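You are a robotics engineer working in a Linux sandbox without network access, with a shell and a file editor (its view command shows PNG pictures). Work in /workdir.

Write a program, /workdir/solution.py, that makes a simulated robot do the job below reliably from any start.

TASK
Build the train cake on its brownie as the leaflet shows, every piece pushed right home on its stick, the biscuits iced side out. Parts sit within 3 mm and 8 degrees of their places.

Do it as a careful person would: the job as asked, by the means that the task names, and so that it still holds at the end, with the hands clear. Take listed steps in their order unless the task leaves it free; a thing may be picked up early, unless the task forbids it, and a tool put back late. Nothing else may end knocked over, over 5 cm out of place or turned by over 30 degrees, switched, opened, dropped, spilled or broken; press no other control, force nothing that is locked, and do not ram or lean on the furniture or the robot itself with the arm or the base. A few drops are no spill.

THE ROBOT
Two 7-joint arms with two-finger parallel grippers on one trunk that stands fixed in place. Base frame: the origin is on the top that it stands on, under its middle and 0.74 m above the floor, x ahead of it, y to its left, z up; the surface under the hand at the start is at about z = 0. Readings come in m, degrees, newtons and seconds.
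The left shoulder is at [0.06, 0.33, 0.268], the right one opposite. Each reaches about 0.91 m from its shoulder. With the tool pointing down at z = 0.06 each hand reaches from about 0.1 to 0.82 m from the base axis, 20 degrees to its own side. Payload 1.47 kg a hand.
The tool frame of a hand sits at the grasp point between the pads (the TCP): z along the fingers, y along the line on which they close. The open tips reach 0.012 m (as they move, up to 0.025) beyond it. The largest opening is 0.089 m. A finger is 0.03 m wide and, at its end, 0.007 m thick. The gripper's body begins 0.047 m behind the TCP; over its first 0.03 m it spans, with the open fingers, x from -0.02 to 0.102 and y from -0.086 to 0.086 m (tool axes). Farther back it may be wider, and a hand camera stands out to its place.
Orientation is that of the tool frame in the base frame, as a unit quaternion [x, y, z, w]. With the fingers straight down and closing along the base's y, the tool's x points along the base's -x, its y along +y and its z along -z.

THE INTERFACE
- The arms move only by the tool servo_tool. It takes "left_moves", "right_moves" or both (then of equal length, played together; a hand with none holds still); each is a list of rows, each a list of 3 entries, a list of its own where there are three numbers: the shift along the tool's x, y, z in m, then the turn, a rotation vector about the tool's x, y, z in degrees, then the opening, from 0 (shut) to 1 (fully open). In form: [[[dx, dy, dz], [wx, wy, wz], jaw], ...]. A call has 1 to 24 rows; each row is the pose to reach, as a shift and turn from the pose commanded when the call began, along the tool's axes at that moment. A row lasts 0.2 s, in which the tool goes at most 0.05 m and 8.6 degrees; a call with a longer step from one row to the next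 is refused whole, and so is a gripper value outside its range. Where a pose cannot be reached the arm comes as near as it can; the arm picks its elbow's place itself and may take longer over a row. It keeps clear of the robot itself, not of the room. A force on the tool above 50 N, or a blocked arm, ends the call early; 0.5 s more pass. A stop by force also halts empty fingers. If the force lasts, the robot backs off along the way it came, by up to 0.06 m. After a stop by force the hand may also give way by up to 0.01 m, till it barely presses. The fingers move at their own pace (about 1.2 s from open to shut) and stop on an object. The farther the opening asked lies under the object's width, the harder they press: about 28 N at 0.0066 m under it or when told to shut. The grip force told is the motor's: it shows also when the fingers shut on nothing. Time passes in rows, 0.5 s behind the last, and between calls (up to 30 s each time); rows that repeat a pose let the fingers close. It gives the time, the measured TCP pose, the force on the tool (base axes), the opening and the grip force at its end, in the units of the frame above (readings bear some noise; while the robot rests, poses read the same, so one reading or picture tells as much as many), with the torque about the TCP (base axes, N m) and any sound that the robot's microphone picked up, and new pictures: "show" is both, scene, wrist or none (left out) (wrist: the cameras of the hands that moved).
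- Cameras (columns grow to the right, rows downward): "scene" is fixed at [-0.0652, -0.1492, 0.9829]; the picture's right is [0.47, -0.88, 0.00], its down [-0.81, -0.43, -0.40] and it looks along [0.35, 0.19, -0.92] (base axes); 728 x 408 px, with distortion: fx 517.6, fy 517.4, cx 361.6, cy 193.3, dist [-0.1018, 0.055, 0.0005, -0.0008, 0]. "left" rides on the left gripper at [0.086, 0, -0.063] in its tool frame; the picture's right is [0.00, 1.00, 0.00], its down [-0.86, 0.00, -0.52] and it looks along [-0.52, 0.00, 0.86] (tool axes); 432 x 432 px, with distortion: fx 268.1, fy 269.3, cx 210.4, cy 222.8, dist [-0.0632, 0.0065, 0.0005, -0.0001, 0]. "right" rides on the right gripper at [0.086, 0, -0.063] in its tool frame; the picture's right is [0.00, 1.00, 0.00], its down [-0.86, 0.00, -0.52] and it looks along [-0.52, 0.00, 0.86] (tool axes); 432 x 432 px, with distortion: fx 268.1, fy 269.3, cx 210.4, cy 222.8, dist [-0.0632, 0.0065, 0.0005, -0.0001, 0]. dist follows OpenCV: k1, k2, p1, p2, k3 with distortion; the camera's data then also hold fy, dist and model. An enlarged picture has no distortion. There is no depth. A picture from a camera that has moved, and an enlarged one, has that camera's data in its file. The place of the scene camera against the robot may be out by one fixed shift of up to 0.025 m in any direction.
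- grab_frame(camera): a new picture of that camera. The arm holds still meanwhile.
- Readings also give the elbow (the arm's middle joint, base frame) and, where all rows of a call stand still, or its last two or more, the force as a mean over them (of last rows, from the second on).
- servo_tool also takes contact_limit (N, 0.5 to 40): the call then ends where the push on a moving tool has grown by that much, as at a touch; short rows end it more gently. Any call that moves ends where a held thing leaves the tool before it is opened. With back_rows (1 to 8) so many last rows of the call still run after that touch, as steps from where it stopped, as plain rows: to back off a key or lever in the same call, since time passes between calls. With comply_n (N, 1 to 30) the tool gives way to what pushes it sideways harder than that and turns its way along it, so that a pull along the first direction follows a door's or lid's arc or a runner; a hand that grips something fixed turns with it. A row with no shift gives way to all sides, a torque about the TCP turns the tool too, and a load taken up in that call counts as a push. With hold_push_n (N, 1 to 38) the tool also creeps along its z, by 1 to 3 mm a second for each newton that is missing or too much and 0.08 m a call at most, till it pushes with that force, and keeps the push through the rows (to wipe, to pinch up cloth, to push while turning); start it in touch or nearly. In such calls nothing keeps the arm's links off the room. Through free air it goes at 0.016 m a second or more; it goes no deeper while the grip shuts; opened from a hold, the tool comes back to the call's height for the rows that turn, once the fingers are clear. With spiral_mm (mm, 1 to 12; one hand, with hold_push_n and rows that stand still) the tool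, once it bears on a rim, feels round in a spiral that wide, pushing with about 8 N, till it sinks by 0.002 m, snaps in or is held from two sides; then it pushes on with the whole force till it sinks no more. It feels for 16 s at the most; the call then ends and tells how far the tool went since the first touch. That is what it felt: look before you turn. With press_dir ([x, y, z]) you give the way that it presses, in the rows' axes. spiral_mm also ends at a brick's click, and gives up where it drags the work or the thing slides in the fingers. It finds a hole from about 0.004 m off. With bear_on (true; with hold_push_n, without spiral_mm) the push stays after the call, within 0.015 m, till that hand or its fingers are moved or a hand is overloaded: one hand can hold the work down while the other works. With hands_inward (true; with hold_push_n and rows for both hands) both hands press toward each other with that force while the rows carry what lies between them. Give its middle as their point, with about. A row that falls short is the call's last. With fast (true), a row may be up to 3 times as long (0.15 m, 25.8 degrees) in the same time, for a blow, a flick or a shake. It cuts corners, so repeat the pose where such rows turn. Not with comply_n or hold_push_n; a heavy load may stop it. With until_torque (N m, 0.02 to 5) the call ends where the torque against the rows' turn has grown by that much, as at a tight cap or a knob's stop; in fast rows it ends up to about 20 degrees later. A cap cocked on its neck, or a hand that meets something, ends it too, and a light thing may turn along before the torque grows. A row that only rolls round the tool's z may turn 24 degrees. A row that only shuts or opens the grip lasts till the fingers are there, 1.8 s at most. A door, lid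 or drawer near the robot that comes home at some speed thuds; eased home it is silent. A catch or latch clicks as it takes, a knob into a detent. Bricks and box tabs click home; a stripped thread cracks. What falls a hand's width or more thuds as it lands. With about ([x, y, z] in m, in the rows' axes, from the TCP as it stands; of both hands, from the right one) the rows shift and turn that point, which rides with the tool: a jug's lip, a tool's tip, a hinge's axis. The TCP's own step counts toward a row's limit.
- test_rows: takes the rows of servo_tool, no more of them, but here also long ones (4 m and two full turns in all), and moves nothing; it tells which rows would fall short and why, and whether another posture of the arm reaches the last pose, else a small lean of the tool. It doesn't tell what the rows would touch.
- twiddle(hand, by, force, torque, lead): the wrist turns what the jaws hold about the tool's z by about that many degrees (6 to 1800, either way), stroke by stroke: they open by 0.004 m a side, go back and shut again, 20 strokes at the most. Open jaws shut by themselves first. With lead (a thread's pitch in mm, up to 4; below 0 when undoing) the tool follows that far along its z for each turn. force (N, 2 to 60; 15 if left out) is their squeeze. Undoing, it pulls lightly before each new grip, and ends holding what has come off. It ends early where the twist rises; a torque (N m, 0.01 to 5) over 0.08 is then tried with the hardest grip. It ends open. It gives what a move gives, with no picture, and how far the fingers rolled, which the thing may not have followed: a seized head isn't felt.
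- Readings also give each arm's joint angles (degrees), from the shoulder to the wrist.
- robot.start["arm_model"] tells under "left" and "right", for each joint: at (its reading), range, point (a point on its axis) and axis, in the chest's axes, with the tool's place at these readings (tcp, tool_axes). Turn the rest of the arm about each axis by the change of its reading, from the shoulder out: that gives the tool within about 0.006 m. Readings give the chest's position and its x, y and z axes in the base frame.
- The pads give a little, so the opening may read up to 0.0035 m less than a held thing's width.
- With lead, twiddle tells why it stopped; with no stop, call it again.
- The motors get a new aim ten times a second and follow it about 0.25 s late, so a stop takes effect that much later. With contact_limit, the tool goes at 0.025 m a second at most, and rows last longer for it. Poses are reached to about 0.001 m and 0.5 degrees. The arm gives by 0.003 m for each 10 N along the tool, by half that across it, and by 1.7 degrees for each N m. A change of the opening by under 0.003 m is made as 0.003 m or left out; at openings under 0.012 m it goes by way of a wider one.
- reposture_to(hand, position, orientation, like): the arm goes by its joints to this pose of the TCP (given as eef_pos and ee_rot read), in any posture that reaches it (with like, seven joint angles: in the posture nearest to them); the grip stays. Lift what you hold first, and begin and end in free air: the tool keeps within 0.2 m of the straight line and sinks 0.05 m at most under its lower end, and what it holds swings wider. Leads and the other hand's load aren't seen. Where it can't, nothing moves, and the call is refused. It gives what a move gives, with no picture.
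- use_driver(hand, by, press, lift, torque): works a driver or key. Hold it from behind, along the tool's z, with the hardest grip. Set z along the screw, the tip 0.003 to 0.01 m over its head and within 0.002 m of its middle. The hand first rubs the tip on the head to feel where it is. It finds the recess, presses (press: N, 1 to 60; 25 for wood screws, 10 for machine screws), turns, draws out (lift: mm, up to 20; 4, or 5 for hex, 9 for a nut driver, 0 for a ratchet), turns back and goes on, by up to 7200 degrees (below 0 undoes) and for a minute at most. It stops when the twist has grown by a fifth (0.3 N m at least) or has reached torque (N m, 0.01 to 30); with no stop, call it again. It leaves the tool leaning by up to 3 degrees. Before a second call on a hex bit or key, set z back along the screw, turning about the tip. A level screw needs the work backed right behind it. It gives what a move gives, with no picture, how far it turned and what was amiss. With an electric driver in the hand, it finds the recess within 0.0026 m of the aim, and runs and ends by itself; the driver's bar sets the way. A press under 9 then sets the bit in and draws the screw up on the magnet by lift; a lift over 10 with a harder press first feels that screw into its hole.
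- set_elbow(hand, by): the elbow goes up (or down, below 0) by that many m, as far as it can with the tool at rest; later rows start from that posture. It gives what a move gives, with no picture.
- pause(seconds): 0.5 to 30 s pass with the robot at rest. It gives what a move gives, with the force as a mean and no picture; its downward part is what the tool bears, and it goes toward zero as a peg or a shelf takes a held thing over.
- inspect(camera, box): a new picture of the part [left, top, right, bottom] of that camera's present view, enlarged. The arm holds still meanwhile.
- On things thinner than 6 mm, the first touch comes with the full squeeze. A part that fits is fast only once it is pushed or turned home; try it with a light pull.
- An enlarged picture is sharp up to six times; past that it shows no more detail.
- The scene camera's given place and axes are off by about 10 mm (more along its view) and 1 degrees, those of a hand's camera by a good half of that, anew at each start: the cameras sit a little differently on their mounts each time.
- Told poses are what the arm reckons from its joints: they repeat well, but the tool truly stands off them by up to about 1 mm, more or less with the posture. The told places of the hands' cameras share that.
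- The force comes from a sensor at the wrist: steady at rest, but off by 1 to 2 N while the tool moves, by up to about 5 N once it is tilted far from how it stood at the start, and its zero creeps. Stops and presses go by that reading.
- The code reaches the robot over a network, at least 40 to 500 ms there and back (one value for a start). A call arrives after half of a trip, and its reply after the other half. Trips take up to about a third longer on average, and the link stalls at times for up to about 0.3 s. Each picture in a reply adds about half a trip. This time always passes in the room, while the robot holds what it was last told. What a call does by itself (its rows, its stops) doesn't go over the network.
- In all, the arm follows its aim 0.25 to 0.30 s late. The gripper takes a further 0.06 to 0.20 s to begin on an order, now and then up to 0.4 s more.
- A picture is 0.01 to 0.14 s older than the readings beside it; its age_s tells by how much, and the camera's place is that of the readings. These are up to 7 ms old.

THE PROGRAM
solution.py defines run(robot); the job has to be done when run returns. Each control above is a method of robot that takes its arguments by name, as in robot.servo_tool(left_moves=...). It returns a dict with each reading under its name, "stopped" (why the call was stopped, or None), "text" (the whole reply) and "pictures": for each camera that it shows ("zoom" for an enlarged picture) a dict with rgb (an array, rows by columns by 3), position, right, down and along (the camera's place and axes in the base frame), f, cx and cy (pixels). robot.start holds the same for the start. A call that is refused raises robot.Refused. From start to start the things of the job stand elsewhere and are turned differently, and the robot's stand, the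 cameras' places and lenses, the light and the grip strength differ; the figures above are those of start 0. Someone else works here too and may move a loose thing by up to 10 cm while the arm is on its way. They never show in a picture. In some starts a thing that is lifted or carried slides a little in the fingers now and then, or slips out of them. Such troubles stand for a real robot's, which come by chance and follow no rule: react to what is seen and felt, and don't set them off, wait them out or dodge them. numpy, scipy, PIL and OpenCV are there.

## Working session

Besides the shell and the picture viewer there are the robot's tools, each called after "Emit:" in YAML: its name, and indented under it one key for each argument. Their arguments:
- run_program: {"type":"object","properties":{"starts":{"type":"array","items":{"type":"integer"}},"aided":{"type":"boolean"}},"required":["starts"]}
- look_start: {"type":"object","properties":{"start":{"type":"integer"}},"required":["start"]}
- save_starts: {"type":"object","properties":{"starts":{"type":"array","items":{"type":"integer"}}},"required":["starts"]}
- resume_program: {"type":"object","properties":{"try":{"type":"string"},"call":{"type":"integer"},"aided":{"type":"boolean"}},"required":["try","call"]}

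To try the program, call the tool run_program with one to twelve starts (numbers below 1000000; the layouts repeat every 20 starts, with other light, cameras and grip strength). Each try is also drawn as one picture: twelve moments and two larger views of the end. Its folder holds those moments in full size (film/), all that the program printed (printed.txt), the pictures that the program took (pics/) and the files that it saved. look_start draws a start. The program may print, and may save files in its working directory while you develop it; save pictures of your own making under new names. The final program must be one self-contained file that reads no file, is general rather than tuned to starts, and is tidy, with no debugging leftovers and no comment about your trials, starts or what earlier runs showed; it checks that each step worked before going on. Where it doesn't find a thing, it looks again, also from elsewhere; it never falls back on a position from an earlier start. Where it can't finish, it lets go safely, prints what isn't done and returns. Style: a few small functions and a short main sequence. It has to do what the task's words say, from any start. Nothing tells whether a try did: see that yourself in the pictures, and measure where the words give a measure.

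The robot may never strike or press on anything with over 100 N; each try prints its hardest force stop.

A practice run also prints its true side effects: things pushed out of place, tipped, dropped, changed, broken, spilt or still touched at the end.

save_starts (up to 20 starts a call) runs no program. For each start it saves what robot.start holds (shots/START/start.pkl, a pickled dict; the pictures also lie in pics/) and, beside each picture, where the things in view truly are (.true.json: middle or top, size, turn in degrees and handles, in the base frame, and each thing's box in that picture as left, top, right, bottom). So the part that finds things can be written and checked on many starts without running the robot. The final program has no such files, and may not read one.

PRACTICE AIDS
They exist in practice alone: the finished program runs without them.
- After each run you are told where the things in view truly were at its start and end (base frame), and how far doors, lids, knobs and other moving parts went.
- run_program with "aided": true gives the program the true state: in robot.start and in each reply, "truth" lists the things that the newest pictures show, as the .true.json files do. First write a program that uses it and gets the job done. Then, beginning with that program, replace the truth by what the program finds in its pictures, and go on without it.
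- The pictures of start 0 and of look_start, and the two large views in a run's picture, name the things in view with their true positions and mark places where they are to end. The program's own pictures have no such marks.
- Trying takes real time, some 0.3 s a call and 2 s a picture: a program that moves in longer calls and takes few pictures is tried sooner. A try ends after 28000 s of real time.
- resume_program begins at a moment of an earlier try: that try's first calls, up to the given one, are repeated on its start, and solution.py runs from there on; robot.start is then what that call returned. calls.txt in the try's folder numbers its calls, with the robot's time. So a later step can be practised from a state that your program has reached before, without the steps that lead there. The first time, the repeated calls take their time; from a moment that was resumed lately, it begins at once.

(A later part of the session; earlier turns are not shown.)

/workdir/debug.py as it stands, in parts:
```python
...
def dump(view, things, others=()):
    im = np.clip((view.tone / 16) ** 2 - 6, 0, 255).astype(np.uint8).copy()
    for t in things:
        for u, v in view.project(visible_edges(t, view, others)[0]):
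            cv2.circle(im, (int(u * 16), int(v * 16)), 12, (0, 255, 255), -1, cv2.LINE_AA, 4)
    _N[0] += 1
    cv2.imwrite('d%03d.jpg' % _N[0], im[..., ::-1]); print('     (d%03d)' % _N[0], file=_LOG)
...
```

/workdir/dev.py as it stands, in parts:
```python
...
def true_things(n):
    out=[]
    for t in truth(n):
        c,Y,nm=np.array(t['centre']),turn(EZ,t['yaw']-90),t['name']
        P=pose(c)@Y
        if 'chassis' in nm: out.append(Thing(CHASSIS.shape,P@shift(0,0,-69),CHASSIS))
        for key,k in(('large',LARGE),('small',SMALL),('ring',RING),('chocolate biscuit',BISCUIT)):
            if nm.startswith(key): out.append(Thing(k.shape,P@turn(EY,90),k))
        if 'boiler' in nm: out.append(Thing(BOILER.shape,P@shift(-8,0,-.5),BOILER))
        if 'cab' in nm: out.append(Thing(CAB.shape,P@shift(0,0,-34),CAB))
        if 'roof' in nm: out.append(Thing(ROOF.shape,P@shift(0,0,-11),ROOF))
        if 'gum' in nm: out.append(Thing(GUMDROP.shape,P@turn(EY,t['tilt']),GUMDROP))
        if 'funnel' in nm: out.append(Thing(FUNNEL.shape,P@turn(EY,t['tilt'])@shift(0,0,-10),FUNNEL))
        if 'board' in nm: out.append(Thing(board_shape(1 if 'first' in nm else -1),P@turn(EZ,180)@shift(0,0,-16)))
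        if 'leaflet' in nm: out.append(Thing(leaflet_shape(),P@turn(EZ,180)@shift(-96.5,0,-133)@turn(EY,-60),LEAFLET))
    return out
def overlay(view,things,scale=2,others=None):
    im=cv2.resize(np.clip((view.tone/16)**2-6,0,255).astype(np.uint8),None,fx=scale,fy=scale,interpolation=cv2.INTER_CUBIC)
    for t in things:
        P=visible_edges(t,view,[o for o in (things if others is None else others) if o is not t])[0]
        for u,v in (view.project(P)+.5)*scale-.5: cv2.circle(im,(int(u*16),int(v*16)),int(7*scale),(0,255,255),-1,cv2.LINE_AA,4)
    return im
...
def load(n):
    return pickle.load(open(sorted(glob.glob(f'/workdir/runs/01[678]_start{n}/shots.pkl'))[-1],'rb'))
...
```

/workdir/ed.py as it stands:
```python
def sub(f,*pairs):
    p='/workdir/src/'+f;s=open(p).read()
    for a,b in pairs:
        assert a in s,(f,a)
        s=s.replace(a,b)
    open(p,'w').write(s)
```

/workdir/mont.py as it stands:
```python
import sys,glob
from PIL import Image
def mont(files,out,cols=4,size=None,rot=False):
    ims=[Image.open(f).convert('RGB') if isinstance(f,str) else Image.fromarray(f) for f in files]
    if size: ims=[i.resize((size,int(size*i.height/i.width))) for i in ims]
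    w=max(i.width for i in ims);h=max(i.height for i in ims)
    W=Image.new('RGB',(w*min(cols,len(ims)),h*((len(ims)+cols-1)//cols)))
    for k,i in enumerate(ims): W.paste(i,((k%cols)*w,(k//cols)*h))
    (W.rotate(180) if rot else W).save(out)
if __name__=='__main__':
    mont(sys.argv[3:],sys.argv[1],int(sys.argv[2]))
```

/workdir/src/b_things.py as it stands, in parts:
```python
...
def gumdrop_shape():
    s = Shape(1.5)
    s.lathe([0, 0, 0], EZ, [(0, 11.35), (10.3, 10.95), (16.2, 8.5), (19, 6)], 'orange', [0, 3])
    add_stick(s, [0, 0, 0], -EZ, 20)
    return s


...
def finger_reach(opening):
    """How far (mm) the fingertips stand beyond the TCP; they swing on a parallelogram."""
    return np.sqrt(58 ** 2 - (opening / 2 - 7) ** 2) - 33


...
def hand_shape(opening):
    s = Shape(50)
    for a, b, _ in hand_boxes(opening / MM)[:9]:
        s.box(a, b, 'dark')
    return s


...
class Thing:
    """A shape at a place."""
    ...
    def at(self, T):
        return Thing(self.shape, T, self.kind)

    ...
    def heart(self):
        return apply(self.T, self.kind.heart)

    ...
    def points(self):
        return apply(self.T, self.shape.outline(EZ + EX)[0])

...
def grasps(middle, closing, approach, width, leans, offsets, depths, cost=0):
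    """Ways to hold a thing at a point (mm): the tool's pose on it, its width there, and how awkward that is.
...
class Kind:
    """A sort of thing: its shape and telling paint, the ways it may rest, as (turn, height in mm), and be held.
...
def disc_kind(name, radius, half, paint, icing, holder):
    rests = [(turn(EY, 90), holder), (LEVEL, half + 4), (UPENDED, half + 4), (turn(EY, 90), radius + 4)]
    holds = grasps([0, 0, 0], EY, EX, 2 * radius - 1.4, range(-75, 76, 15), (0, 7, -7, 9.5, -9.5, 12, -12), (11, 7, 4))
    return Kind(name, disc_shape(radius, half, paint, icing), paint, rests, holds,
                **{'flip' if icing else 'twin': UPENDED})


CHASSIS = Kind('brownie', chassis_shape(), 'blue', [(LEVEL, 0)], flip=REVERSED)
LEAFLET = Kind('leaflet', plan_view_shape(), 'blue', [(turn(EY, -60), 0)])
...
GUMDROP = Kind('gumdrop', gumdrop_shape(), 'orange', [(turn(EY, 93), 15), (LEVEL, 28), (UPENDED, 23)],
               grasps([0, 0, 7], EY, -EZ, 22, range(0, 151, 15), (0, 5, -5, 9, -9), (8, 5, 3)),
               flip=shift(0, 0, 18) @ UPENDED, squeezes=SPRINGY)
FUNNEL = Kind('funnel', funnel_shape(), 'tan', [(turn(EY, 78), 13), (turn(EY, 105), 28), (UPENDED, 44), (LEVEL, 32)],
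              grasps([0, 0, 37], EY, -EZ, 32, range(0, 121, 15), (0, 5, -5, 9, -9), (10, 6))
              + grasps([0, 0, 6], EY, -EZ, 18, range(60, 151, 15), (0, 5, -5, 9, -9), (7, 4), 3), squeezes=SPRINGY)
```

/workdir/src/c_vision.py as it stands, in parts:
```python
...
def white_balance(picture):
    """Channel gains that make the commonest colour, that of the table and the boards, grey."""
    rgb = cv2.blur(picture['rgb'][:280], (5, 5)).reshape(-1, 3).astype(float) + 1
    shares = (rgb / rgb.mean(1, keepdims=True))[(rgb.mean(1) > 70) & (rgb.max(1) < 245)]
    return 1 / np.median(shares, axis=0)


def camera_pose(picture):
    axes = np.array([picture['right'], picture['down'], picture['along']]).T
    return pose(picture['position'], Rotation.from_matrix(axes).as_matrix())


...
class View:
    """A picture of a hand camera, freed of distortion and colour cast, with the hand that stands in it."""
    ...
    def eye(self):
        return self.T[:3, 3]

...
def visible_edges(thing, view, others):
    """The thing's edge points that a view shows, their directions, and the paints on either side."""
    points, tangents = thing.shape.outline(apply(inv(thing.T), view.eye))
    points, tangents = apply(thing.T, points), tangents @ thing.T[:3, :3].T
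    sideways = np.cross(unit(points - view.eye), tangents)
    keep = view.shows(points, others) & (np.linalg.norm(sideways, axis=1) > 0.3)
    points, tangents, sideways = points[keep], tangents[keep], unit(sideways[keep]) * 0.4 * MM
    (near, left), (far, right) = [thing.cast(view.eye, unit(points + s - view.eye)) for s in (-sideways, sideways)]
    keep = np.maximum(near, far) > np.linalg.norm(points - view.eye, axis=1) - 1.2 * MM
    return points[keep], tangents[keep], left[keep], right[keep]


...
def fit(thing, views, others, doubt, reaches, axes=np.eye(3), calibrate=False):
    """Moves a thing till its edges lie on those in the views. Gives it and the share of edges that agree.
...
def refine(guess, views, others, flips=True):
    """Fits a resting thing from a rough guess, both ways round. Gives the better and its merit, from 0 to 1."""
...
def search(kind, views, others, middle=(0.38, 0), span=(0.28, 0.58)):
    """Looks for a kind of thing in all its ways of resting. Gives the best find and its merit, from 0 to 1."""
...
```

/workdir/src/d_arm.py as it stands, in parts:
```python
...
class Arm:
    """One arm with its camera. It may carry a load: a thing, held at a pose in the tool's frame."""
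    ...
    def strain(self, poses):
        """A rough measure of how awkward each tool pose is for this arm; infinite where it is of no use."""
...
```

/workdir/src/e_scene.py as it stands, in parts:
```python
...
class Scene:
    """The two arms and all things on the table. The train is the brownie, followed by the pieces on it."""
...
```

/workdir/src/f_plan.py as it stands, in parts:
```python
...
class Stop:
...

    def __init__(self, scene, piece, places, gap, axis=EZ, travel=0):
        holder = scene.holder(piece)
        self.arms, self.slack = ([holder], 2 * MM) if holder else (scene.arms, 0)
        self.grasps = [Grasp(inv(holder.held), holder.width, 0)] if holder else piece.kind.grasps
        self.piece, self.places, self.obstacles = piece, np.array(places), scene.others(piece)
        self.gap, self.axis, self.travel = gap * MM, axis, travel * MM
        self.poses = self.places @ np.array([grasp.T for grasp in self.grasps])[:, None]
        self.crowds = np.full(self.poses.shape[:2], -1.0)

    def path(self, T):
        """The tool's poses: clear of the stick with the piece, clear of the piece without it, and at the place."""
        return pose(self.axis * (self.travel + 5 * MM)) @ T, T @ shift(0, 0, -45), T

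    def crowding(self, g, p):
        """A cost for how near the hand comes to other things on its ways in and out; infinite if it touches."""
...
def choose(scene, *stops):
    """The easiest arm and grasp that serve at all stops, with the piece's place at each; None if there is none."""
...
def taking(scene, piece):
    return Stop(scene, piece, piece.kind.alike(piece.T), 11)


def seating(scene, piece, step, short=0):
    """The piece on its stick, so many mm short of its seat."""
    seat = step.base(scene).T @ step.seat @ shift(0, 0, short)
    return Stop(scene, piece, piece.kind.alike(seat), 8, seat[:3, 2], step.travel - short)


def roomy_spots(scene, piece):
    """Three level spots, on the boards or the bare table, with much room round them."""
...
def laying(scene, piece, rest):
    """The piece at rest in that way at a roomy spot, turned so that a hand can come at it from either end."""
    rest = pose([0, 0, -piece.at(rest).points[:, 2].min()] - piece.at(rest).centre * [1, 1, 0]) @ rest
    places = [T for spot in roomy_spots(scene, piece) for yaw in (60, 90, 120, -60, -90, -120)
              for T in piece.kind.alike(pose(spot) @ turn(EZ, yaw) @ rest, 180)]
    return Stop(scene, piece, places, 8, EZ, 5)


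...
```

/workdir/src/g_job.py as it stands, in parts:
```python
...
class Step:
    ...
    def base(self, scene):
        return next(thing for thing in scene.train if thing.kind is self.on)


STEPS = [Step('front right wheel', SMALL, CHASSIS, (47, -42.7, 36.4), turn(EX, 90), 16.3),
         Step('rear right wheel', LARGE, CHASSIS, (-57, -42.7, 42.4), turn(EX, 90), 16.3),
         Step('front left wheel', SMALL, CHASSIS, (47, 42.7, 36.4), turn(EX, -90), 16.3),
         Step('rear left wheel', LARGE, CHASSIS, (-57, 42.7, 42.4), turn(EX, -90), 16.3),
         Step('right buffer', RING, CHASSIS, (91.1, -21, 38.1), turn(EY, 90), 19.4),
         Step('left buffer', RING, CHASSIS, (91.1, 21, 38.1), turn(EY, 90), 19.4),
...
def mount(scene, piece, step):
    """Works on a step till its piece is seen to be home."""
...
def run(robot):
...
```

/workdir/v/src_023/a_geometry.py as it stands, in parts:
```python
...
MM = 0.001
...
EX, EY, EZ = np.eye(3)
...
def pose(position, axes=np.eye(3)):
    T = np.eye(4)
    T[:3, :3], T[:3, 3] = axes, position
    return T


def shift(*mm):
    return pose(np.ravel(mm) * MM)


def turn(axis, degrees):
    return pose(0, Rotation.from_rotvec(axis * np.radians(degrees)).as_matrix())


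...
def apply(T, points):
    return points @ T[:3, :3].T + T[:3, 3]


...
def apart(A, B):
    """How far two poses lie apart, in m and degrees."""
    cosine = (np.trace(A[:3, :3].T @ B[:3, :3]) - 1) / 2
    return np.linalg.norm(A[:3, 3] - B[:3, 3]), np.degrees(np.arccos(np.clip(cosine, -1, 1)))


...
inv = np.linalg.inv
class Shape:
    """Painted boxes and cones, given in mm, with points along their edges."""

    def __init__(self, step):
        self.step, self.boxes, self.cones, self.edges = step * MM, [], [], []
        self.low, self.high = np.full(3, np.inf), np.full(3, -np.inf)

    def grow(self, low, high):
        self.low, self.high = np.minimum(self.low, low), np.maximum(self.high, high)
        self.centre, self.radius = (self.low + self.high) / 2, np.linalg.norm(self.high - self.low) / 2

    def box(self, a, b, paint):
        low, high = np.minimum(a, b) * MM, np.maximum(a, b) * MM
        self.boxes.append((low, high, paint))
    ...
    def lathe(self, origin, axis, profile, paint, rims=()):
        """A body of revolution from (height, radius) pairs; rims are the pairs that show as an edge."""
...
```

```bash
cd /workdir && grep -v '(d\|flips\|   out' runs/024_start9/log.txt | grep -m2 -B4 -A9 'TROUBLE' | cut -c1-170; cat runs/024_start9/printed.txt | head; ls runs/024_start9
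```

```text
2336   hover 0.35 @[205.6 -2.2 121.9] d<[0.5 -1.9 -0.1] [0.4 0.1 -0.0]>
2344   grip -0.60 22.40 0.10
2353   grip 2.60 19.60 0.30
2363   grip 5.80 17.20 0.30
2368 TROUBLE the fingers found no gumdrop
2369   base 0.80 @[170.6 4.2 82.5] d<[0.1 -0.2 1.0] [0.1 -0.1 0.1]>
2370   seated dome 0.55 5 <[0.2 -0.1 2.9] [0.5 0.5 -0.0]>
2390   base 0.87 @[170.3 4.3 79.4] d<[-0.3 0.2 -3.0] [-0.2 -0.4 0.3]>
2391   seated dome 0.40 5 <[0.3 0.7 6.7] [-2.6 0.6 -0.0]>
2402 plan left 1.88 grasp 1.40 strain [0.1] crowd [0.3] checks 1167 <[204.6 0.0 134.8] az -10 lean 0 to 140>
2406   above 0.39 @[204.5 -1.0 112.1] d<[-0.3 -1.0 -0.0] [0.0 0.0 -0.0]> 109 137
2407   hover 0.28 @[203.4 -1.0 112.4] d<[-1.3 -0.9 0.3] [0.1 -0.2 0.0]>
2412   grip -0.60 24.50 2.60
2434   felt to -1.50
--
2768   recheck gumdrop 0.42 @[205.7 3.8 113.2] d<[1.1 2.7 4.0] [2.8 -1.5 -0.8]>
2784   search gumdrop 0.21 @[354.1 95.9 25.1]
2799   recheck gumdrop 0.42 @[205.8 3.5 113.1] d<[1.2 2.4 3.9] [3.4 -1.1 -0.1]>
2815   search gumdrop 0.23 @[354.8 96.1 23.1]
2815 TROUBLE the gumdrop is not to be seen
2826   recheck gumdrop 0.38 @[203.8 2.9 112.0] d<[-0.8 1.9 2.8] [-0.5 -0.7 -0.2]>
2842   search gumdrop 0.21 @[353.7 96.4 22.8]
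2852   recheck gumdrop 0.36 @[204.0 2.1 112.0] d<[-0.6 1.1 2.7] [-0.3 0.2 -0.0]>
2944   search gumdrop 0.21 @[156.2 139.3 49.5]
2971   recheck gumdrop 0.41 @[205.5 3.2 113.4] d<[0.9 2.2 4.2] [1.8 -0.6 -0.2]>
2989   search gumdrop 0.20 @[353.7 95.0 23.8]
3007   recheck gumdrop 0.42 @[205.7 3.1 113.4] d<[1.0 2.1 4.2] [2.2 -0.9 -0.5]>
3008   neighbour funnel 0.52 @[301.0 337.9 24.1] d<[0.1 -7.1 3.6] [0.0 0.1 2.7]>
3019   recheck funnel 0.80 @[300.5 345.4 20.4] d<[-0.1 0.0 -0.0] [0.0 -0.0 -0.0]>
Stopped: the dome could not be put on. Not done: dome, funnel.
calls.txt
d001.jpg
d002.jpg
d003.jpg
d004.jpg
d005.jpg
d006.jpg
d007.jpg
d008.jpg
d009.jpg
d010.jpg
d011.jpg
d012.jpg
d013.jpg
d014.jpg
d015.jpg
d016.jpg
d017.jpg
d018.jpg
d019.jpg
d020.jpg
d021.jpg
d022.jpg
d023.jpg
d024.jpg
d025.jpg
d026.jpg
d027.jpg
d028.jpg
d029.jpg
d030.jpg
d031.jpg
d032.jpg
d033.jpg
d034.jpg
d035.jpg
d036.jpg
d037.jpg
d038.jpg
d039.jpg
d040.jpg
d041.jpg
d042.jpg
d043.jpg
d044.jpg
d045.jpg
d046.jpg
d047.jpg
d048.jpg
d049.jpg
d050.jpg
d051.jpg
d052.jpg
d053.jpg
d054.jpg
d055.jpg
d056.jpg
d057.jpg
d058.jpg
d059.jpg
d060.jpg
d061.jpg
d062.jpg
d063.jpg
d064.jpg
d065.jpg
d066.jpg
d067.jpg
d068.jpg
d069.jpg
d070.jpg
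d071.jpg
d072.jpg
d073.jpg
d074.jpg
d075.jpg
d076.jpg
d077.jpg
d078.jpg
d079.jpg
d080.jpg
d081.jpg
d082.jpg
d083.jpg
d084.jpg
d085.jpg
d086.jpg
d087.jpg
d088.jpg
d089.jpg
d090.jpg
d091.jpg
d092.jpg
d093.jpg
d094.jpg
d095.jpg
d096.jpg
d097.jpg
d098.jpg
d099.jpg
d100.jpg
d101.jpg
d102.jpg
d103.jpg
d104.jpg
d105.jpg
d106.jpg
d107.jpg
d108.jpg
d109.jpg
d110.jpg
d111.jpg
d112.jpg
d113.jpg
d114.jpg
d115.jpg
d116.jpg
d117.jpg
d118.jpg
d119.jpg
d120.jpg
d121.jpg
d122.jpg
d123.jpg
d124.jpg
d125.jpg
d126.jpg
d127.jpg
d128.jpg
d129.jpg
d130.jpg
d131.jpg
d132.jpg
d133.jpg
d134.jpg
d135.jpg
d136.jpg
d137.jpg
d138.jpg
d139.jpg
d140.jpg
d141.jpg
d142.jpg
d143.jpg
d144.jpg
d145.jpg
d146.jpg
d147.jpg
d148.jpg
d149.jpg
d150.jpg
d151.jpg
d152.jpg
d153.jpg
d154.jpg
d155.jpg
film
film.png
log.txt
pics
printed.txt
solution.py
```

```bash
cd /workdir && grep -v '(d\|flips\|   out' runs/024_start9/log.txt | grep -n 'large' | head -12 | cut -c1-150;  grep -v '(d\|flips\|   out' runs/024_start9/log.txt | grep -m1 -B8 -A3 'search large' | cut -c1-170
```

```text
5: 145 found large wheel 0.57 @[191.4 -220.9 42.9]
7: 175 found large wheel 0.56 @[202.6 263.3 46.9]
43: 591   recheck large wheel 0.66 @[202.4 262.9 44.9] d<[-0.2 -0.4 -2.0] [-0.3 -2.3 0.1]>
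57: 694   recheck large wheel 0.26 @[379.2 433.7 28.8] d<[-6.0 4.3 0.2] [3.0 1.6 30.4]>
58: 717   search large wheel 0.54 @[369.1 430.8 30.7]
59: 730   recheck large wheel 0.80 @[368.8 430.3 29.9] d<[-0.2 -0.5 -0.8] [-0.0 0.0 0.5]>
95: 963   recheck large wheel 0.75 @[191.9 -221.6 42.6] d<[0.5 -0.7 -0.4] [-0.0 -0.3 0.2]>
 624 plan left 0.92 grasp 0.00 strain [0.4 0.5] crowd [0.0 0.0] checks 5 <[205.4 262.5 54.9] az -7 lean 15 to -7> <[385.0 433.0 37.9] az 90 lean 15 to 90>
 629   above 0.87 @[202.2 262.7 44.8] d<[-0.2 -0.2 -0.1] [-0.0 -0.1 0.1]> 405 456
 631   hover 0.87 @[202.1 262.8 45.1] d<[-0.3 -0.1 0.2] [-0.0 -0.2 0.0]>
 639   grip 4.50 54.10 21.20
 645   in hand 0.88 1 @[0.6 0.7 10.2] d<[0.3 0.7 -0.4] [-0.0 -0.6 -0.1]> 21.40
 645 plan left 0.51 grasp 0 strain [0.5] crowd [0.0] checks 3 <[384.2 432.1 37.9] az 90 lean 15 to 91>
 673   felt to 0.00
 694   recheck large wheel 0.26 @[379.2 433.7 28.8] d<[-6.0 4.3 0.2] [3.0 1.6 30.4]>
 717   search large wheel 0.54 @[369.1 430.8 30.7]
 730   recheck large wheel 0.80 @[368.8 430.3 29.9] d<[-0.2 -0.5 -0.8] [-0.0 0.0 0.5]>
 730   neighbour roof 0.36 @[374.4 -257.5 18.9] d<[-6.1 1.0 -1.0] [2.1 3.9 -2.1]>
 745   recheck roof 0.89 @[379.6 -257.5 18.7] d<[-0.1 0.5 -1.2] [-0.3 -0.3 -0.3]>
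```

```bash
cd /workdir && cat > st.py <<'E'
import sys,glob,re,collections,numpy as np
D=collections.defaultdict(list)
for f in [f for r in sys.argv[1].split(',') for f in sorted(glob.glob(f'runs/{r}_start*/log.txt'))]:
    step='survey'
    for l in open(f):
        t=l[5:].strip();w=t.split()
        if not w: continue
        if w[0]=='=====': step=w[-3];continue
        m=re.search(r'(-?\d\.\d+)',t)
        if w[0] in('recheck','seated','found','neighbour'): D[w[0],t[len(w[0]):m.start()].split()[-1]].append(float(m[1]))
        if w[0] in('in','hover','base','above'): D[w[0],step].append(float(m[1]))
for k in sorted(D):
    if len(sys.argv)<3 or k[0] in sys.argv[2:]: print('%-9s %-8s n%3d'%(*k,len(D[k])),np.round(np.percentile(D[k],[0,5,20,50,90]),2))
E
python st.py 023,024
```

```text
above     boiler   n 22 [0.63 0.73 0.84 0.9  0.96]
above     buffer   n 53 [0.51 0.63 0.73 0.86 0.92]
above     cab      n 20 [0.69 0.7  0.73 0.86 0.99]
above     dome     n 41 [0.27 0.32 0.44 0.62 0.96]
above     door     n 21 [0.81 0.82 0.87 0.91 0.93]
above     funnel   n 16 [0.   0.   0.79 0.85 0.9 ]
above     roof     n 21 [0.7  0.71 0.77 0.93 0.97]
above     wheel    n 91 [0.09 0.82 0.86 0.88 0.93]
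base      boiler   n 32 [0.68 0.71 0.74 0.79 0.87]
base      buffer   n 85 [0.28 0.55 0.61 0.76 0.97]
base      cab      n 30 [0.67 0.68 0.7  0.72 0.81]
base      dome     n 62 [0.65 0.76 0.86 0.94 0.97]
base      door     n 32 [0.89 0.91 0.94 0.96 0.99]
base      funnel   n 28 [0.58 0.63 0.75 0.88 0.94]
base      roof     n 30 [0.68 0.7  0.73 0.76 0.79]
base      wheel    n136 [0.58 0.67 0.79 0.9  0.96]
found     biscuit  n 11 [0.57 0.57 0.58 0.61 0.68]
found     boiler   n 11 [0.58 0.59 0.63 0.66 0.73]
found     cab      n 11 [0.58 0.58 0.61 0.64 0.69]
found     funnel   n 11 [0.48 0.53 0.6  0.63 0.7 ]
found     gumdrop  n 11 [0.48 0.52 0.55 0.58 0.64]
found     roof     n 11 [0.61 0.62 0.65 0.67 0.72]
found     sweet    n 22 [0.43 0.46 0.5  0.54 0.58]
found     wheel    n 44 [0.47 0.5  0.55 0.57 0.62]
hover     boiler   n 11 [0.85 0.86 0.87 0.91 0.94]
hover     buffer   n 30 [0.57 0.57 0.72 0.86 0.95]
hover     cab      n 10 [0.86 0.86 0.87 0.9  0.94]
hover     dome     n 31 [0.28 0.29 0.46 0.69 0.79]
hover     door     n 11 [0.8  0.82 0.86 0.88 0.9 ]
hover     funnel   n  9 [0.82 0.83 0.86 0.9  1.  ]
hover     roof     n 11 [0.81 0.81 0.88 0.96 0.99]
hover     wheel    n 46 [0.85 0.87 0.88 0.91 0.95]
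in        boiler   n 33 [0.73 0.75 0.79 0.8  0.87]
in        buffer   n 70 [0.01 0.72 0.83 0.89 0.96]
in        cab      n 30 [0.84 0.85 0.87 0.9  0.95]
in        dome     n 48 [0.43 0.51 0.68 0.78 0.83]
in        door     n 30 [0.74 0.8  0.88 0.92 0.95]
in        funnel   n 22 [0.67 0.68 0.75 0.84 0.92]
in        roof     n 31 [0.75 0.81 0.85 0.88 0.94]
in        wheel    n135 [0.65 0.78 0.84 0.89 0.95]
neighbour biscuit  n  3 [0.1  0.11 0.14 0.19 0.23]
neighbour boiler   n  2 [0.49 0.49 0.49 0.5  0.5 ]
neighbour cab      n 10 [0.51 0.51 0.53 0.59 0.61]
neighbour funnel   n 11 [0.   0.   0.23 0.27 0.5 ]
neighbour gumdrop  n  6 [0.35 0.37 0.44 0.53 0.64]
neighbour roof     n  2 [0.36 0.36 0.37 0.4  0.42]
neighbour sweet    n  2 [0.24 0.25 0.28 0.34 0.41]
neighbour wheel    n  2 [0.33 0.34 0.35 0.38 0.42]
recheck   biscuit  n 13 [0.68 0.69 0.7  0.72 0.75]
recheck   boiler   n 43 [0.   0.   0.   0.   0.87]
recheck   brownie  n  2 [0.4  0.42 0.48 0.59 0.74]
recheck   cab      n 20 [0.81 0.82 0.84 0.85 0.9 ]
recheck   funnel   n 21 [0.13 0.77 0.79 0.8  0.83]
recheck   gumdrop  n 35 [0.14 0.35 0.42 0.58 0.75]
recheck   roof     n 13 [0.82 0.82 0.86 0.91 0.91]
recheck   sweet    n 25 [0.6  0.64 0.74 0.76 0.86]
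recheck   wheel    n 48 [0.26 0.61 0.68 0.72 0.76]
seated    boiler   n 17 [0.55 0.59 0.73 0.88 0.92]
seated    buffer   n 53 [0.51 0.53 0.6  0.76 0.96]
seated    cab      n 17 [0.49 0.49 0.52 0.86 0.92]
seated    dome     n 40 [0.19 0.32 0.36 0.55 0.76]
seated    door     n 19 [0.36 0.44 0.47 0.72 0.83]
seated    funnel   n 14 [0.47 0.48 0.58 0.74 0.97]
seated    roof     n 17 [0.45 0.46 0.57 0.89 0.96]
seated    wheel    n 74 [0.49 0.51 0.55 0.92 0.98]
```

```bash
cd /workdir && export OMP_NUM_THREADS=1 OPENBLAS_NUM_THREADS=1 && cat > rp.py <<'E'
"""views from a run's pics folder"""
from dev import *
import os,re
def pic(f):
    d=json.load(open(f[:-4]+'.json'));d['rgb']=cv2.imread(f)[...,::-1].copy();return d
class Run:
    def __init__(s,run):
        s.dir=f'/workdir/runs/{run}';s.n=int(run.split('start')[1]);s.files=sorted(glob.glob(s.dir+'/pics/*.png'),key=lambda f:int(os.path.basename(f).split('_')[0]))
        st=pickle.load(open(f'/workdir/shots/{s.n%20}/start.pkl','rb'))
        class R: start=st
        s.mount={k:Arm(R,k).mount for k in('left','right')}
        f=s.dir+'/eyes.pkl'
        if os.path.exists(f): s.eye,s.bal=pickle.load(open(f,'rb'));return
        s.eye,s.bal={},{};C=[t for t in true_things(s.n) if t.kind is CHASSIS][0]
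        for side in s.mount:
            fs=[x for x in s.files if x.endswith(side+'.png')][1:6];s.bal[side]=white_balance(pic(fs[0]));s.eye[side]=np.eye(4)
            V=[s.view(x,side) for x in fs]
            c,q=fit(C,V,[],(20,20,2,.5,.5,10),(10,8,8,6,5,4,3,2,1.5,1,.7),calibrate=True);s.eye[side]=inv(V[0].told)@V[0].T;print(side,q,s.eye[side][:3,3]*1e3)
        pickle.dump((s.eye,s.bal),open(f,'wb'))
    def view(s,f,side,w=.0888):
        p=pic(f);T=camera_pose(p)@inv(s.mount[side]);v=View(p,s.eye[side],s.bal[side],[Thing(hand_shape(w),T)]);v.tool=T;v.name=os.path.basename(f);return v
    def zooms(s,point,far=.3):
        """zoom pictures centred on a point"""
        out=[]
        for f in s.files:
            if 'zoom' in f:
                p=json.load(open(f[:-4]+'.json'));x=apply(inv(camera_pose(p)),point)
                if 0<x[2]<far and np.hypot(p['cx']+p['f']*x[0]/x[2]-216,p['cy']+p['f']*x[1]/x[2]-216)<70 and p['f']/x[2]>4500: out.append(f)
        return out
E
cat > t13.py <<'E'
from rp import *
ims=[]
for n in (0,1,2,3,4,5,6,7,8,9,10):
    r=Run(('023' if n==0 else '024')+f'_start{n}');g=[t for t in true_things(n) if t.kind is GUMDROP][0]
    fs=r.zooms(g.heart);print(n,[os.path.basename(f)[:-9] for f in fs])
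E
python t13.py; grep -h -m1 -A8 '===== dome' runs/024_start*/log.txt | grep plan | cut -c1-30
```

```text
left 0.8064463081729979 [ 5.14 -0.21 15.39]
right 0.8253835890593729 [-1.53 -4.34 -1.05]
0 ['643', '648', '653', '655']
left 0.7750283034125829 [-0.09 -0.88  2.37]
right 0.7783757338551859 [4.1  4.86 7.95]
1 ['619', '625', '627']
left 0.7312133891213389 [ 6.79  0.39 11.26]
right 0.8318422796554009 [ 5.9   2.95 -7.88]
2 ['628', '634', '651', '653', '660']
left 0.778743961352657 [ 0.47 -0.38  6.98]
right 0.8133854421104054 [-4.1   1.63  6.71]
3 ['629', '634', '652', '654']
left 0.7663520450405696 [-3.63  1.46  5.94]
right 0.7816854678168547 [-6.04 -3.52  0.66]
4 ['186', '191', '620', '625', '630', '632']
left 0.779559118236473 [2.23 5.79 8.7 ]
right 0.8101836393989983 [ 4.87  3.61 -8.75]
5 ['608', '614', '620', '622']
left 0.8133244281182167 [-3.33 -1.72 -3.87]
right 0.8027917545852946 [6.45 5.03 8.34]
6 ['374', '430', '435', '631', '636']
left 0.7957687822755289 [-0.64 -1.58 -4.38]
right 0.8363725973385905 [-4.52  2.09  1.16]
7 ['693', '698', '716', '718']
left 0.7258687258687259 [-0.27  7.04  6.11]
right 0.7918723264231655 [-2.95 -1.83 -0.33]
8 []
left 0.7299438758666227 [-3.09 -1.76 -6.22]
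right 0.8022984676882079 [1.84 0.8  4.21]
9 ['297', '303', '353', '358', '860', '865', '884', '886']
left 0.7412072632095534 [ 0.53 -4.29 -9.39]
right 0.7625829422236607 [-3.53  0.26 -4.44]
10 ['170', '175', '697', '702', '707', '709']
1659 plan right 2.00 grasp 1.4
1832 plan right 1.99 grasp 1.4
1813 plan right 2.01 grasp 1.4
1626 plan right 2.04 grasp 0.7
1763 plan right 2.04 grasp 1.4
1502 no plan 2 2189
1510 no plan 2 1905
1531 plan right 2.08 grasp 1.4
1532 plan right 1.69 grasp 0.7
1761 no plan 2 2884
1784 plan right 11.94 grasp 1.
1920 plan right 2.21 grasp 0.7
2167 plan right 2.12 grasp 1.4
```

```bash
cd /workdir && export OMP_NUM_THREADS=1 OPENBLAS_NUM_THREADS=1 && cp -r src v/src_024 && python - <<'E'
from ed import sub
sub('a_geometry.py',('''    """Painted boxes and cones, given in mm, with points along their edges."""

    def __init__(self, step):
        self.step, self.boxes, self.cones, self.edges = step * MM, [], [], []
''','''    """Painted boxes and cones, given in mm, with points along their edges. A smooth shape shows its outline only."""

    def __init__(self, step, smooth=False):
        self.step, self.smooth, self.boxes, self.cones, self.edges = step * MM, smooth, [], [], []
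'''))
sub('b_things.py',('''    s = Shape(1.5)
    s.lathe([0, 0, 0], EZ, [(0, 11.35), (10.3, 10.95), (16.2, 8.5), (19, 6)], 'orange', [0, 3])''','''    s = Shape(1.2, smooth=True)
    s.lathe([0, 0, 0], EZ, [(0, 11.35), (10.3, 10.95), (16.2, 8.5), (19, 6)], 'orange', range(4))'''))
sub('c_vision.py',('''    keep = np.maximum(near, far) > np.linalg.norm(points - view.eye, axis=1) - 1.2 * MM
''','''    keep = np.maximum(near, far) > np.linalg.norm(points - view.eye, axis=1) - 1.2 * MM
    keep &= (left != right) | (not thing.shape.smooth)
'''))
E
cat > t13.py <<'E'
from rp import *
ims=[]
for n,ids in ((0,(643,648)),(1,(619,625)),(2,(628,634)),(3,(629,634)),(4,(620,625)),(5,(608,614)),(6,(631,636)),(7,(693,698)),(9,(860,865)),(10,(697,702))):
    r=Run(('023' if n==0 else '024')+f'_start{n}');TT=true_things(n);g=[t for t in TT if t.kind is GUMDROP][0];O=[t for t in TT if t.kind is None]
    V=[r.view(f'{r.dir}/pics/{i}_zoom.png','right') for i in ids]
    f,m=refine(g,V,O,False);row='%d true %.2f q %.2f %s'%(n,m,fit(f,V,O,(1,1,1,1,1,1),(.7,))[1],(f.T-g.T)[:3,3]*1e3)
    K=Kind('x',GUMDROP.shape,'orange',[],flip=GUMDROP.flips[1])
    for rest in GUMDROP.rests:
        K.rests=[rest];b,m=search(K,V,O,g.heart[:2],(.03,.03));row+=' | %.2f %.1f'%(m,np.linalg.norm(b.heart-g.heart)*1e3 if b else -1)
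    print(row);ims+=[cv2.resize(overlay(v,[f],1,O),(300,300)) for v in V]
cv2.imwrite('v/m.jpg',np.vstack([np.hstack(ims[i:i+5]) for i in range(0,20,5)])[...,::-1])
E
python t13.py
```

```text
0 true 0.62 q 0.91 [-1.77  0.79  0.42] | 0.33 33.6 | 0.62 2.1 | 0.33 29.1
1 true 0.80 q 1.00 [-0.65  0.7  -0.41] | 0.49 6.1 | 0.80 1.0 | 0.58 6.3
2 true 0.67 q 0.99 [ 0.87  0.22 -0.21] | 0.25 25.7 | 0.67 0.9 | 0.25 25.4
3 true 0.74 q 0.95 [-0.61 -0.44 -0.85] | 0.31 21.6 | 0.74 1.2 | 0.30 23.9
4 true 0.69 q 0.97 [-0.72  0.84  0.08] | 0.27 26.3 | 0.70 1.1 | 0.27 27.0
5 true 0.00 q 0.20 [-0.74 -0.09  0.27] | 0.81 19.6 | 0.25 38.0 | 0.48 19.0
6 true 0.78 q 0.97 [ 0.58 -0.62 -0.11] | 0.35 18.9 | 0.78 0.8 | 0.34 26.7
7 true 0.65 q 0.96 [-0.    0.93 -0.05] | 0.31 28.1 | 0.65 0.9 | 0.33 33.2
9 true 0.66 q 0.94 [-1.4   0.07 -0.35] | 0.28 25.3 | 0.66 1.5 | 0.32 25.0
10 true 0.74 q 0.92 [ 0.4  -0.42 -0.54] | 0.30 25.0 | 0.74 0.7 | 0.30 23.3
```

View /workdir/v/m.jpg

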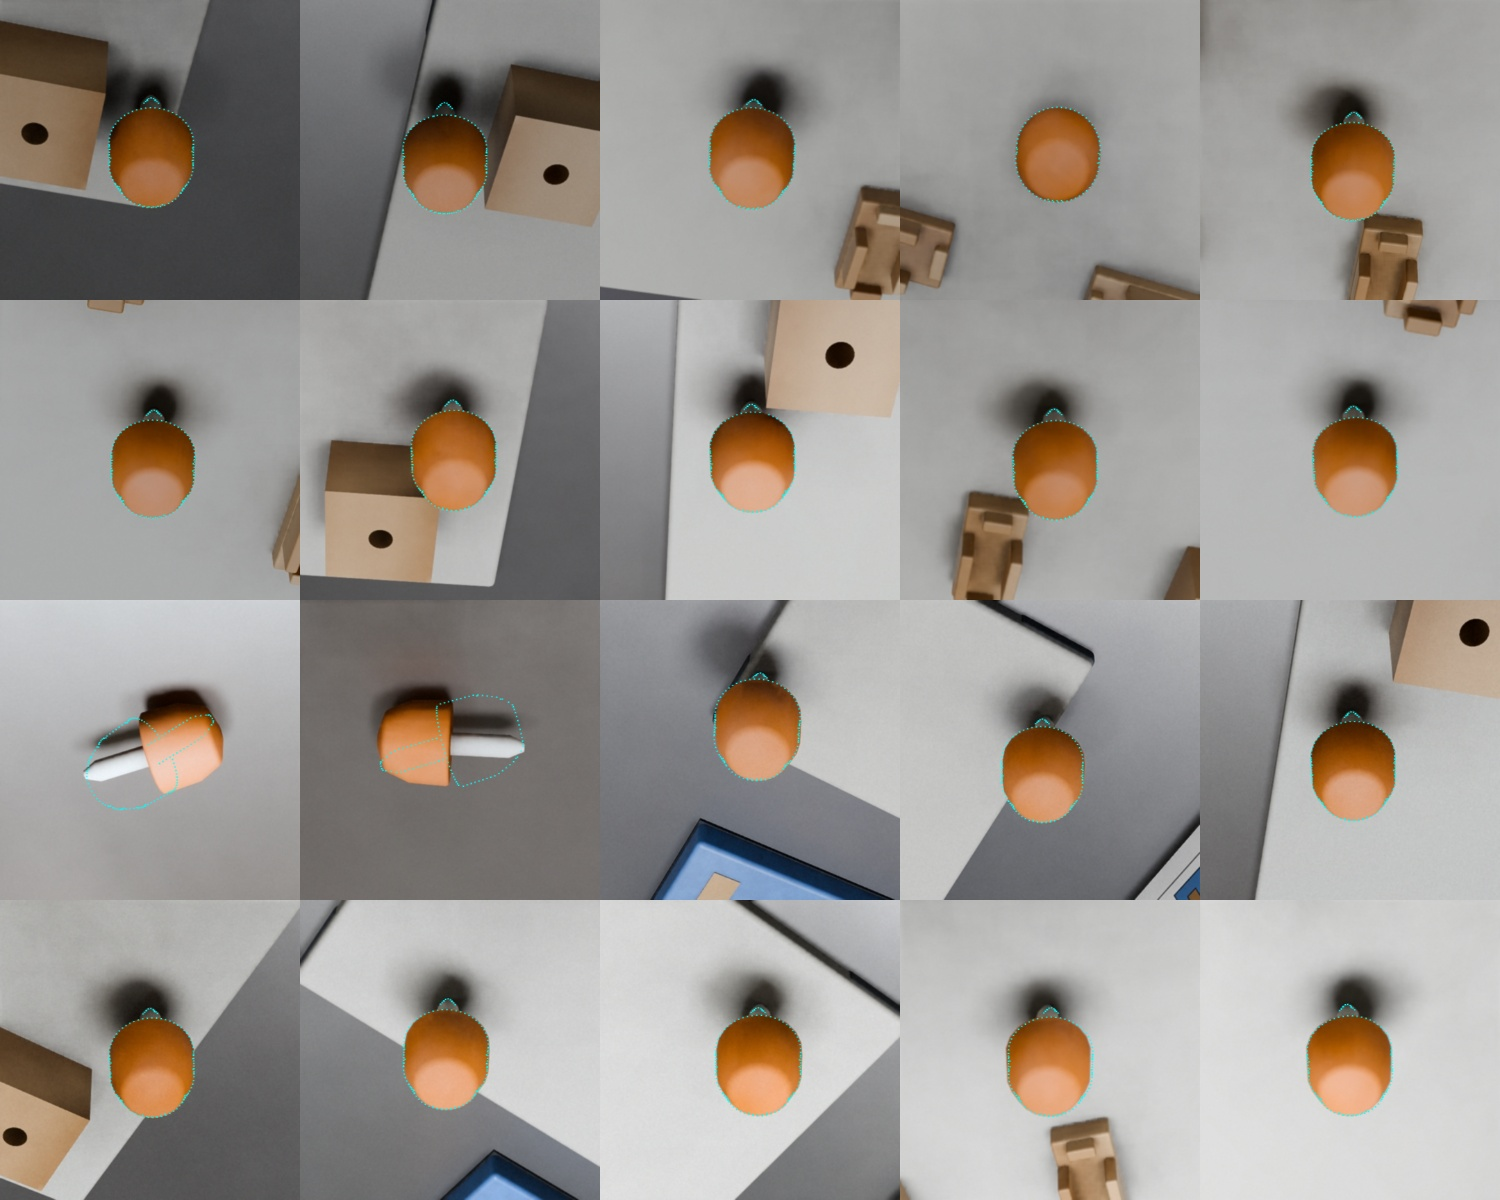

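```bash
cd /workdir && export OMP_NUM_THREADS=1 OPENBLAS_NUM_THREADS=1 && sed -i "s/if 'gum' in nm: out.append(Thing(GUMDROP.shape,P@turn(EY,t\['tilt'\]),GUMDROP))/if 'gum' in nm: out.append(Thing(GUMDROP.shape,P@turn(EY,-t['tilt']),GUMDROP))/" dev.py && cat > t14.py <<'E'
"""planner chains from every rest: t14.py LAYOUT STEPINDEX [rests]"""
from dev import *
class R:
    start=pickle.load(open('/workdir/shots/0/start.pkl','rb'))
def scene(n,k):
    sc=Scene(R);sc.reaches=lambda *a:True
    TT=true_things(n);sc.train=[t for t in TT if t.kind is CHASSIS];sc.fixed+=[t for t in TT if t.kind in(None,LEAFLET)];sc.loose=[t for t in TT if t.kind not in(None,LEAFLET,CHASSIS)]
    if not any(t.kind is FUNNEL for t in sc.loose): sc.loose.append(Thing(FUNNEL.shape,shift(350,300,6)@FUNNEL.rests[0],FUNNEL))
    for st in STEPS[:k+1]:
        seat=st.base(sc).T@st.seat;p=min([t for t in sc.loose if t.kind is st.kind],key=lambda t:apart(t.T,seat)[0])
        if st is STEPS[k]: return sc,p,st
        p.T=seat;sc.loose.remove(p);sc.train.append(p)
def desc(plan,stops):
    g=plan.grasp;out=plan.arm.side[0]+' g%s c%.1f'%(np.round(inv(g.T)[[0,2],3]*1e3).astype(int),g.cost)
    for s,pl in zip(stops,plan.places):
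        T=pl@g.T;gi=[i for i,x in enumerate(s.grasps) if x is g][0];pi=np.argmin(abs(s.places-pl).sum((1,2)))
        out+=' (lean %.0f s%.1f c%.1f)'%(np.degrees(np.arccos(min(1,-T[2,2]))),plan.arm.strain(T),s.crowds[gi,pi])
    return out
def chain(sc,p,st):
    out=[]
    for _ in range(3):
        start=taking(sc,p)
        for short in st.shorts:
            end=seating(sc,p,st,short)
            if plan:=choose(sc,start,end): return out+['SEAT short %g '%short+desc(plan,(start,end))]
        for i,rest in enumerate(p.kind.rests):
            end=laying(sc,p,rest)
            if plan:=choose(sc,start,end): out.append('lay%d '%i+desc(plan,(start,end)));p.T=plan.places[1];break
        else: break
    return out+['FAIL']
if __name__=='__main__':
    n,k=int(sys.argv[1]),int(sys.argv[2])
    for i in (map(int,sys.argv[3:]) if len(sys.argv)>3 else range(len(STEPS[k].kind.rests))):
        for yaw in (20,130):
            sc,p,st=scene(n,k);t=time.time()
            if i>=0:
                rest=p.kind.rests[i];rest=pose([0,0,-p.at(rest).points[:,2].min()]-p.at(rest).centre*[1,1,0])@rest
                p.T=pose(roomy_spots(sc,p)[0])@turn(EZ,yaw)@rest
            elif yaw>20: continue
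            print(n,st.name,'rest',i,'yaw',yaw,' -> '.join(chain(sc,p,st)),'%.0fs'%(time.time()-t),flush=True)
E
(python t14.py 0 0 1 2; python t14.py 0 3 1 2) > v/a.txt & (python t14.py 0 4 1;  python t14.py 0 7 1 2) > v/b.txt; wait; cat v/a.txt v/b.txt
```

```text
0 front right wheel rest 1 yaw 20 FAIL 15s
0 front right wheel rest 1 yaw 130 FAIL 15s
0 front right wheel rest 2 yaw 20 lay0 r g[-12  19] c3.5 (lean 60 s6.1 c2.8) (lean 30 s2.5 c0.8) -> SEAT short 0 l g[10 12] c0.8 (lean 0 s0.1 c0.0) (lean 0 s0.1 c0.5) 11s
0 front right wheel rest 2 yaw 130 lay0 l g[-12  19] c3.5 (lean 60 s6.4 c2.8) (lean 30 s1.6 c0.2) -> SEAT short 0 l g[10 12] c0.8 (lean 0 s0.4 c0.0) (lean 0 s0.1 c0.5) 12s
0 rear left wheel rest 1 yaw 20 FAIL 11s
0 rear left wheel rest 1 yaw 130 FAIL 10s
0 rear left wheel rest 2 yaw 20 lay0 r g[-12  17] c3.5 (lean 60 s6.3 c2.8) (lean 30 s1.5 c0.0) -> SEAT short 0 r g[-10  10] c0.8 (lean 0 s0.1 c0.0) (lean 30 s3.0 c0.8) 9s
0 rear left wheel rest 2 yaw 130 lay0 r g[-12  17] c3.5 (lean 60 s6.4 c2.8) (lean 30 s1.5 c0.0) -> SEAT short 0 r g[-10  10] c0.8 (lean 0 s0.1 c0.0) (lean 30 s3.0 c0.8) 9s
0 right buffer rest 1 yaw 20 lay1 l g[-12  21] c3.5 (lean 15 s0.4 c1.7) (lean 15 s0.4 c1.7) -> lay1 l g[-12  21] c3.5 (lean 15 s0.4 c1.7) (lean 15 s0.4 c1.7) -> lay1 l g[-12  21] c3.5 (lean 15 s0.4 c1.7) (lean 15 s0.4 c1.7) -> FAIL 126s
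0 right buffer rest 1 yaw 130 lay1 l g[-12  21] c3.5 (lean 15 s0.4 c1.7) (lean 15 s0.4 c1.7) -> lay1 l g[-12  21] c3.5 (lean 15 s0.4 c1.7) (lean 15 s0.4 c1.7) -> lay1 l g[-12  21] c3.5 (lean 15 s0.4 c1.7) (lean 15 s0.4 c1.7) -> FAIL 116s
0 boiler door rest 1 yaw 20 FAIL 12s
0 boiler door rest 1 yaw 130 FAIL 12s
0 boiler door rest 2 yaw 20 FAIL 14s
0 boiler door rest 2 yaw 130 FAIL 14s
```

```bash
cd /workdir && export OMP_NUM_THREADS=1 OPENBLAS_NUM_THREADS=1 && python - <<'E'
from ed import sub
sub('f_plan.py',('''        self.crowds = np.full(self.poses.shape[:2], -1.0)
''','''        self.crowds = np.full(self.poses.shape[:2], -1.0)
        floor = piece.at(places[0]).points[:, 2].min() * (places[0] is not None and resting)
        tips = np.array([[[x, y * grasp.width / MM, finger_reach(grasp.width / MM)] for x in (-15, 15) for y in (-0.5, 0.5)]
                         for grasp in self.grasps]) * MM
        lowest = np.einsum('gpi,gti->gpt', self.poses[..., 2, :3], tips).min(2) + self.poses[..., 2, 3]
        self.crowds[lowest < floor - self.slack] = np.inf
'''),('gap, axis=EZ, travel=0):','gap, axis=EZ, travel=0, resting=True):'),('step.travel - short)','step.travel - short, False)'))
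sub('b_things.py',('''(0, 7, -7, 9.5, -9.5, 12, -12), (11, 7, 4))
''','''(0, 7, -7, 9.5, -9.5, 12, -12), (11, 7, 4))
    holds += grasps([0, 0, 0], EY, EX, 2 * radius - 1.4, (30, 45, -30, -45), (12.8, -12.8), [2.2], 2)
'''))
E
(python t14.py 0 0 1 2; python t14.py 0 3 1 2) > v/a.txt & (python t14.py 0 4 1;  python t14.py 0 7 1 2) > v/b.txt; wait; cat v/a.txt v/b.txt
```

```text
0 front right wheel rest 1 yaw 20 SEAT short 0 r g[-13  21] c4.7 (lean 60 s6.1 c1.5) (lean 33 s2.6 c1.9) 0s
0 front right wheel rest 1 yaw 130 SEAT short 0 r g[-13  21] c4.7 (lean 60 s6.0 c1.5) (lean 33 s2.6 c1.9) 0s
0 front right wheel rest 2 yaw 20 lay0 r g[-13  21] c4.7 (lean 60 s6.1 c1.0) (lean 30 s2.5 c0.8) -> SEAT short 0 l g[10 12] c0.8 (lean 0 s0.1 c0.0) (lean 0 s0.1 c0.5) 1s
0 front right wheel rest 2 yaw 130 lay0 l g[-13  21] c4.7 (lean 60 s6.4 c1.0) (lean 30 s1.6 c0.1) -> SEAT short 0 l g[10 12] c0.8 (lean 0 s0.4 c0.0) (lean 0 s0.1 c0.5) 1s
0 rear left wheel rest 1 yaw 20 lay0 r g[-13  19] c4.7 (lean 60 s6.3 c1.5) (lean 30 s1.5 c0.0) -> SEAT short 0 r g[-10  10] c0.8 (lean 0 s0.3 c0.0) (lean 30 s3.0 c0.8) 3s
0 rear left wheel rest 1 yaw 130 lay0 r g[-13  19] c4.7 (lean 60 s6.4 c1.5) (lean 30 s1.5 c0.0) -> SEAT short 0 r g[-10  10] c0.8 (lean 0 s0.3 c0.0) (lean 30 s3.0 c0.8) 3s
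0 rear left wheel rest 2 yaw 20 lay0 r g[-13  19] c4.7 (lean 60 s6.3 c1.0) (lean 30 s1.5 c0.0) -> SEAT short 0 r g[-10  10] c0.8 (lean 0 s0.1 c0.0) (lean 30 s3.0 c0.8) 3s
0 rear left wheel rest 2 yaw 130 lay0 r g[-13  19] c4.7 (lean 60 s6.4 c1.0) (lean 30 s1.5 c0.0) -> SEAT short 0 r g[-10  10] c0.8 (lean 0 s0.1 c0.0) (lean 30 s3.0 c0.8) 3s
0 right buffer rest 1 yaw 20 lay1 l g[-12  21] c3.5 (lean 15 s0.4 c1.7) (lean 15 s0.4 c1.7) -> lay1 l g[-12  21] c3.5 (lean 15 s0.4 c1.7) (lean 15 s0.4 c1.7) -> lay1 l g[-12  21] c3.5 (lean 15 s0.4 c1.7) (lean 15 s0.4 c1.7) -> FAIL 20s
0 right buffer rest 1 yaw 130 lay1 l g[-12  21] c3.5 (lean 15 s0.4 c1.7) (lean 15 s0.4 c1.7) -> lay1 l g[-12  21] c3.5 (lean 15 s0.4 c1.7) (lean 15 s0.4 c1.7) -> lay1 l g[-12  21] c3.5 (lean 15 s0.4 c1.7) (lean 15 s0.4 c1.7) -> FAIL 20s
0 boiler door rest 1 yaw 20 lay0 r g[-13  20] c4.7 (lean 60 s6.3 c2.2) (lean 30 s1.5 c0.0) -> SEAT short 0 r g[12 11] c2.1 (lean 0 s0.1 c0.0) (lean 0 s0.2 c2.5) 3s
0 boiler door rest 1 yaw 130 lay0 r g[-13  20] c4.7 (lean 60 s6.4 c2.2) (lean 30 s1.5 c0.0) -> SEAT short 0 r g[12 11] c2.1 (lean 0 s0.1 c0.0) (lean 0 s0.2 c2.5) 3s
0 boiler door rest 2 yaw 20 lay0 r g[-13  20] c4.7 (lean 60 s6.3 c1.4) (lean 30 s1.5 c0.0) -> SEAT short 0 r g[12 11] c2.1 (lean 0 s0.4 c0.0) (lean 0 s0.2 c2.5) 4s
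0 boiler door rest 2 yaw 130 lay0 r g[-13  20] c4.7 (lean 60 s6.4 c1.4) (lean 30 s1.5 c0.0) -> SEAT short 0 r g[12 11] c2.1 (lean 0 s0.4 c0.0) (lean 0 s0.2 c2.5) 4s
```

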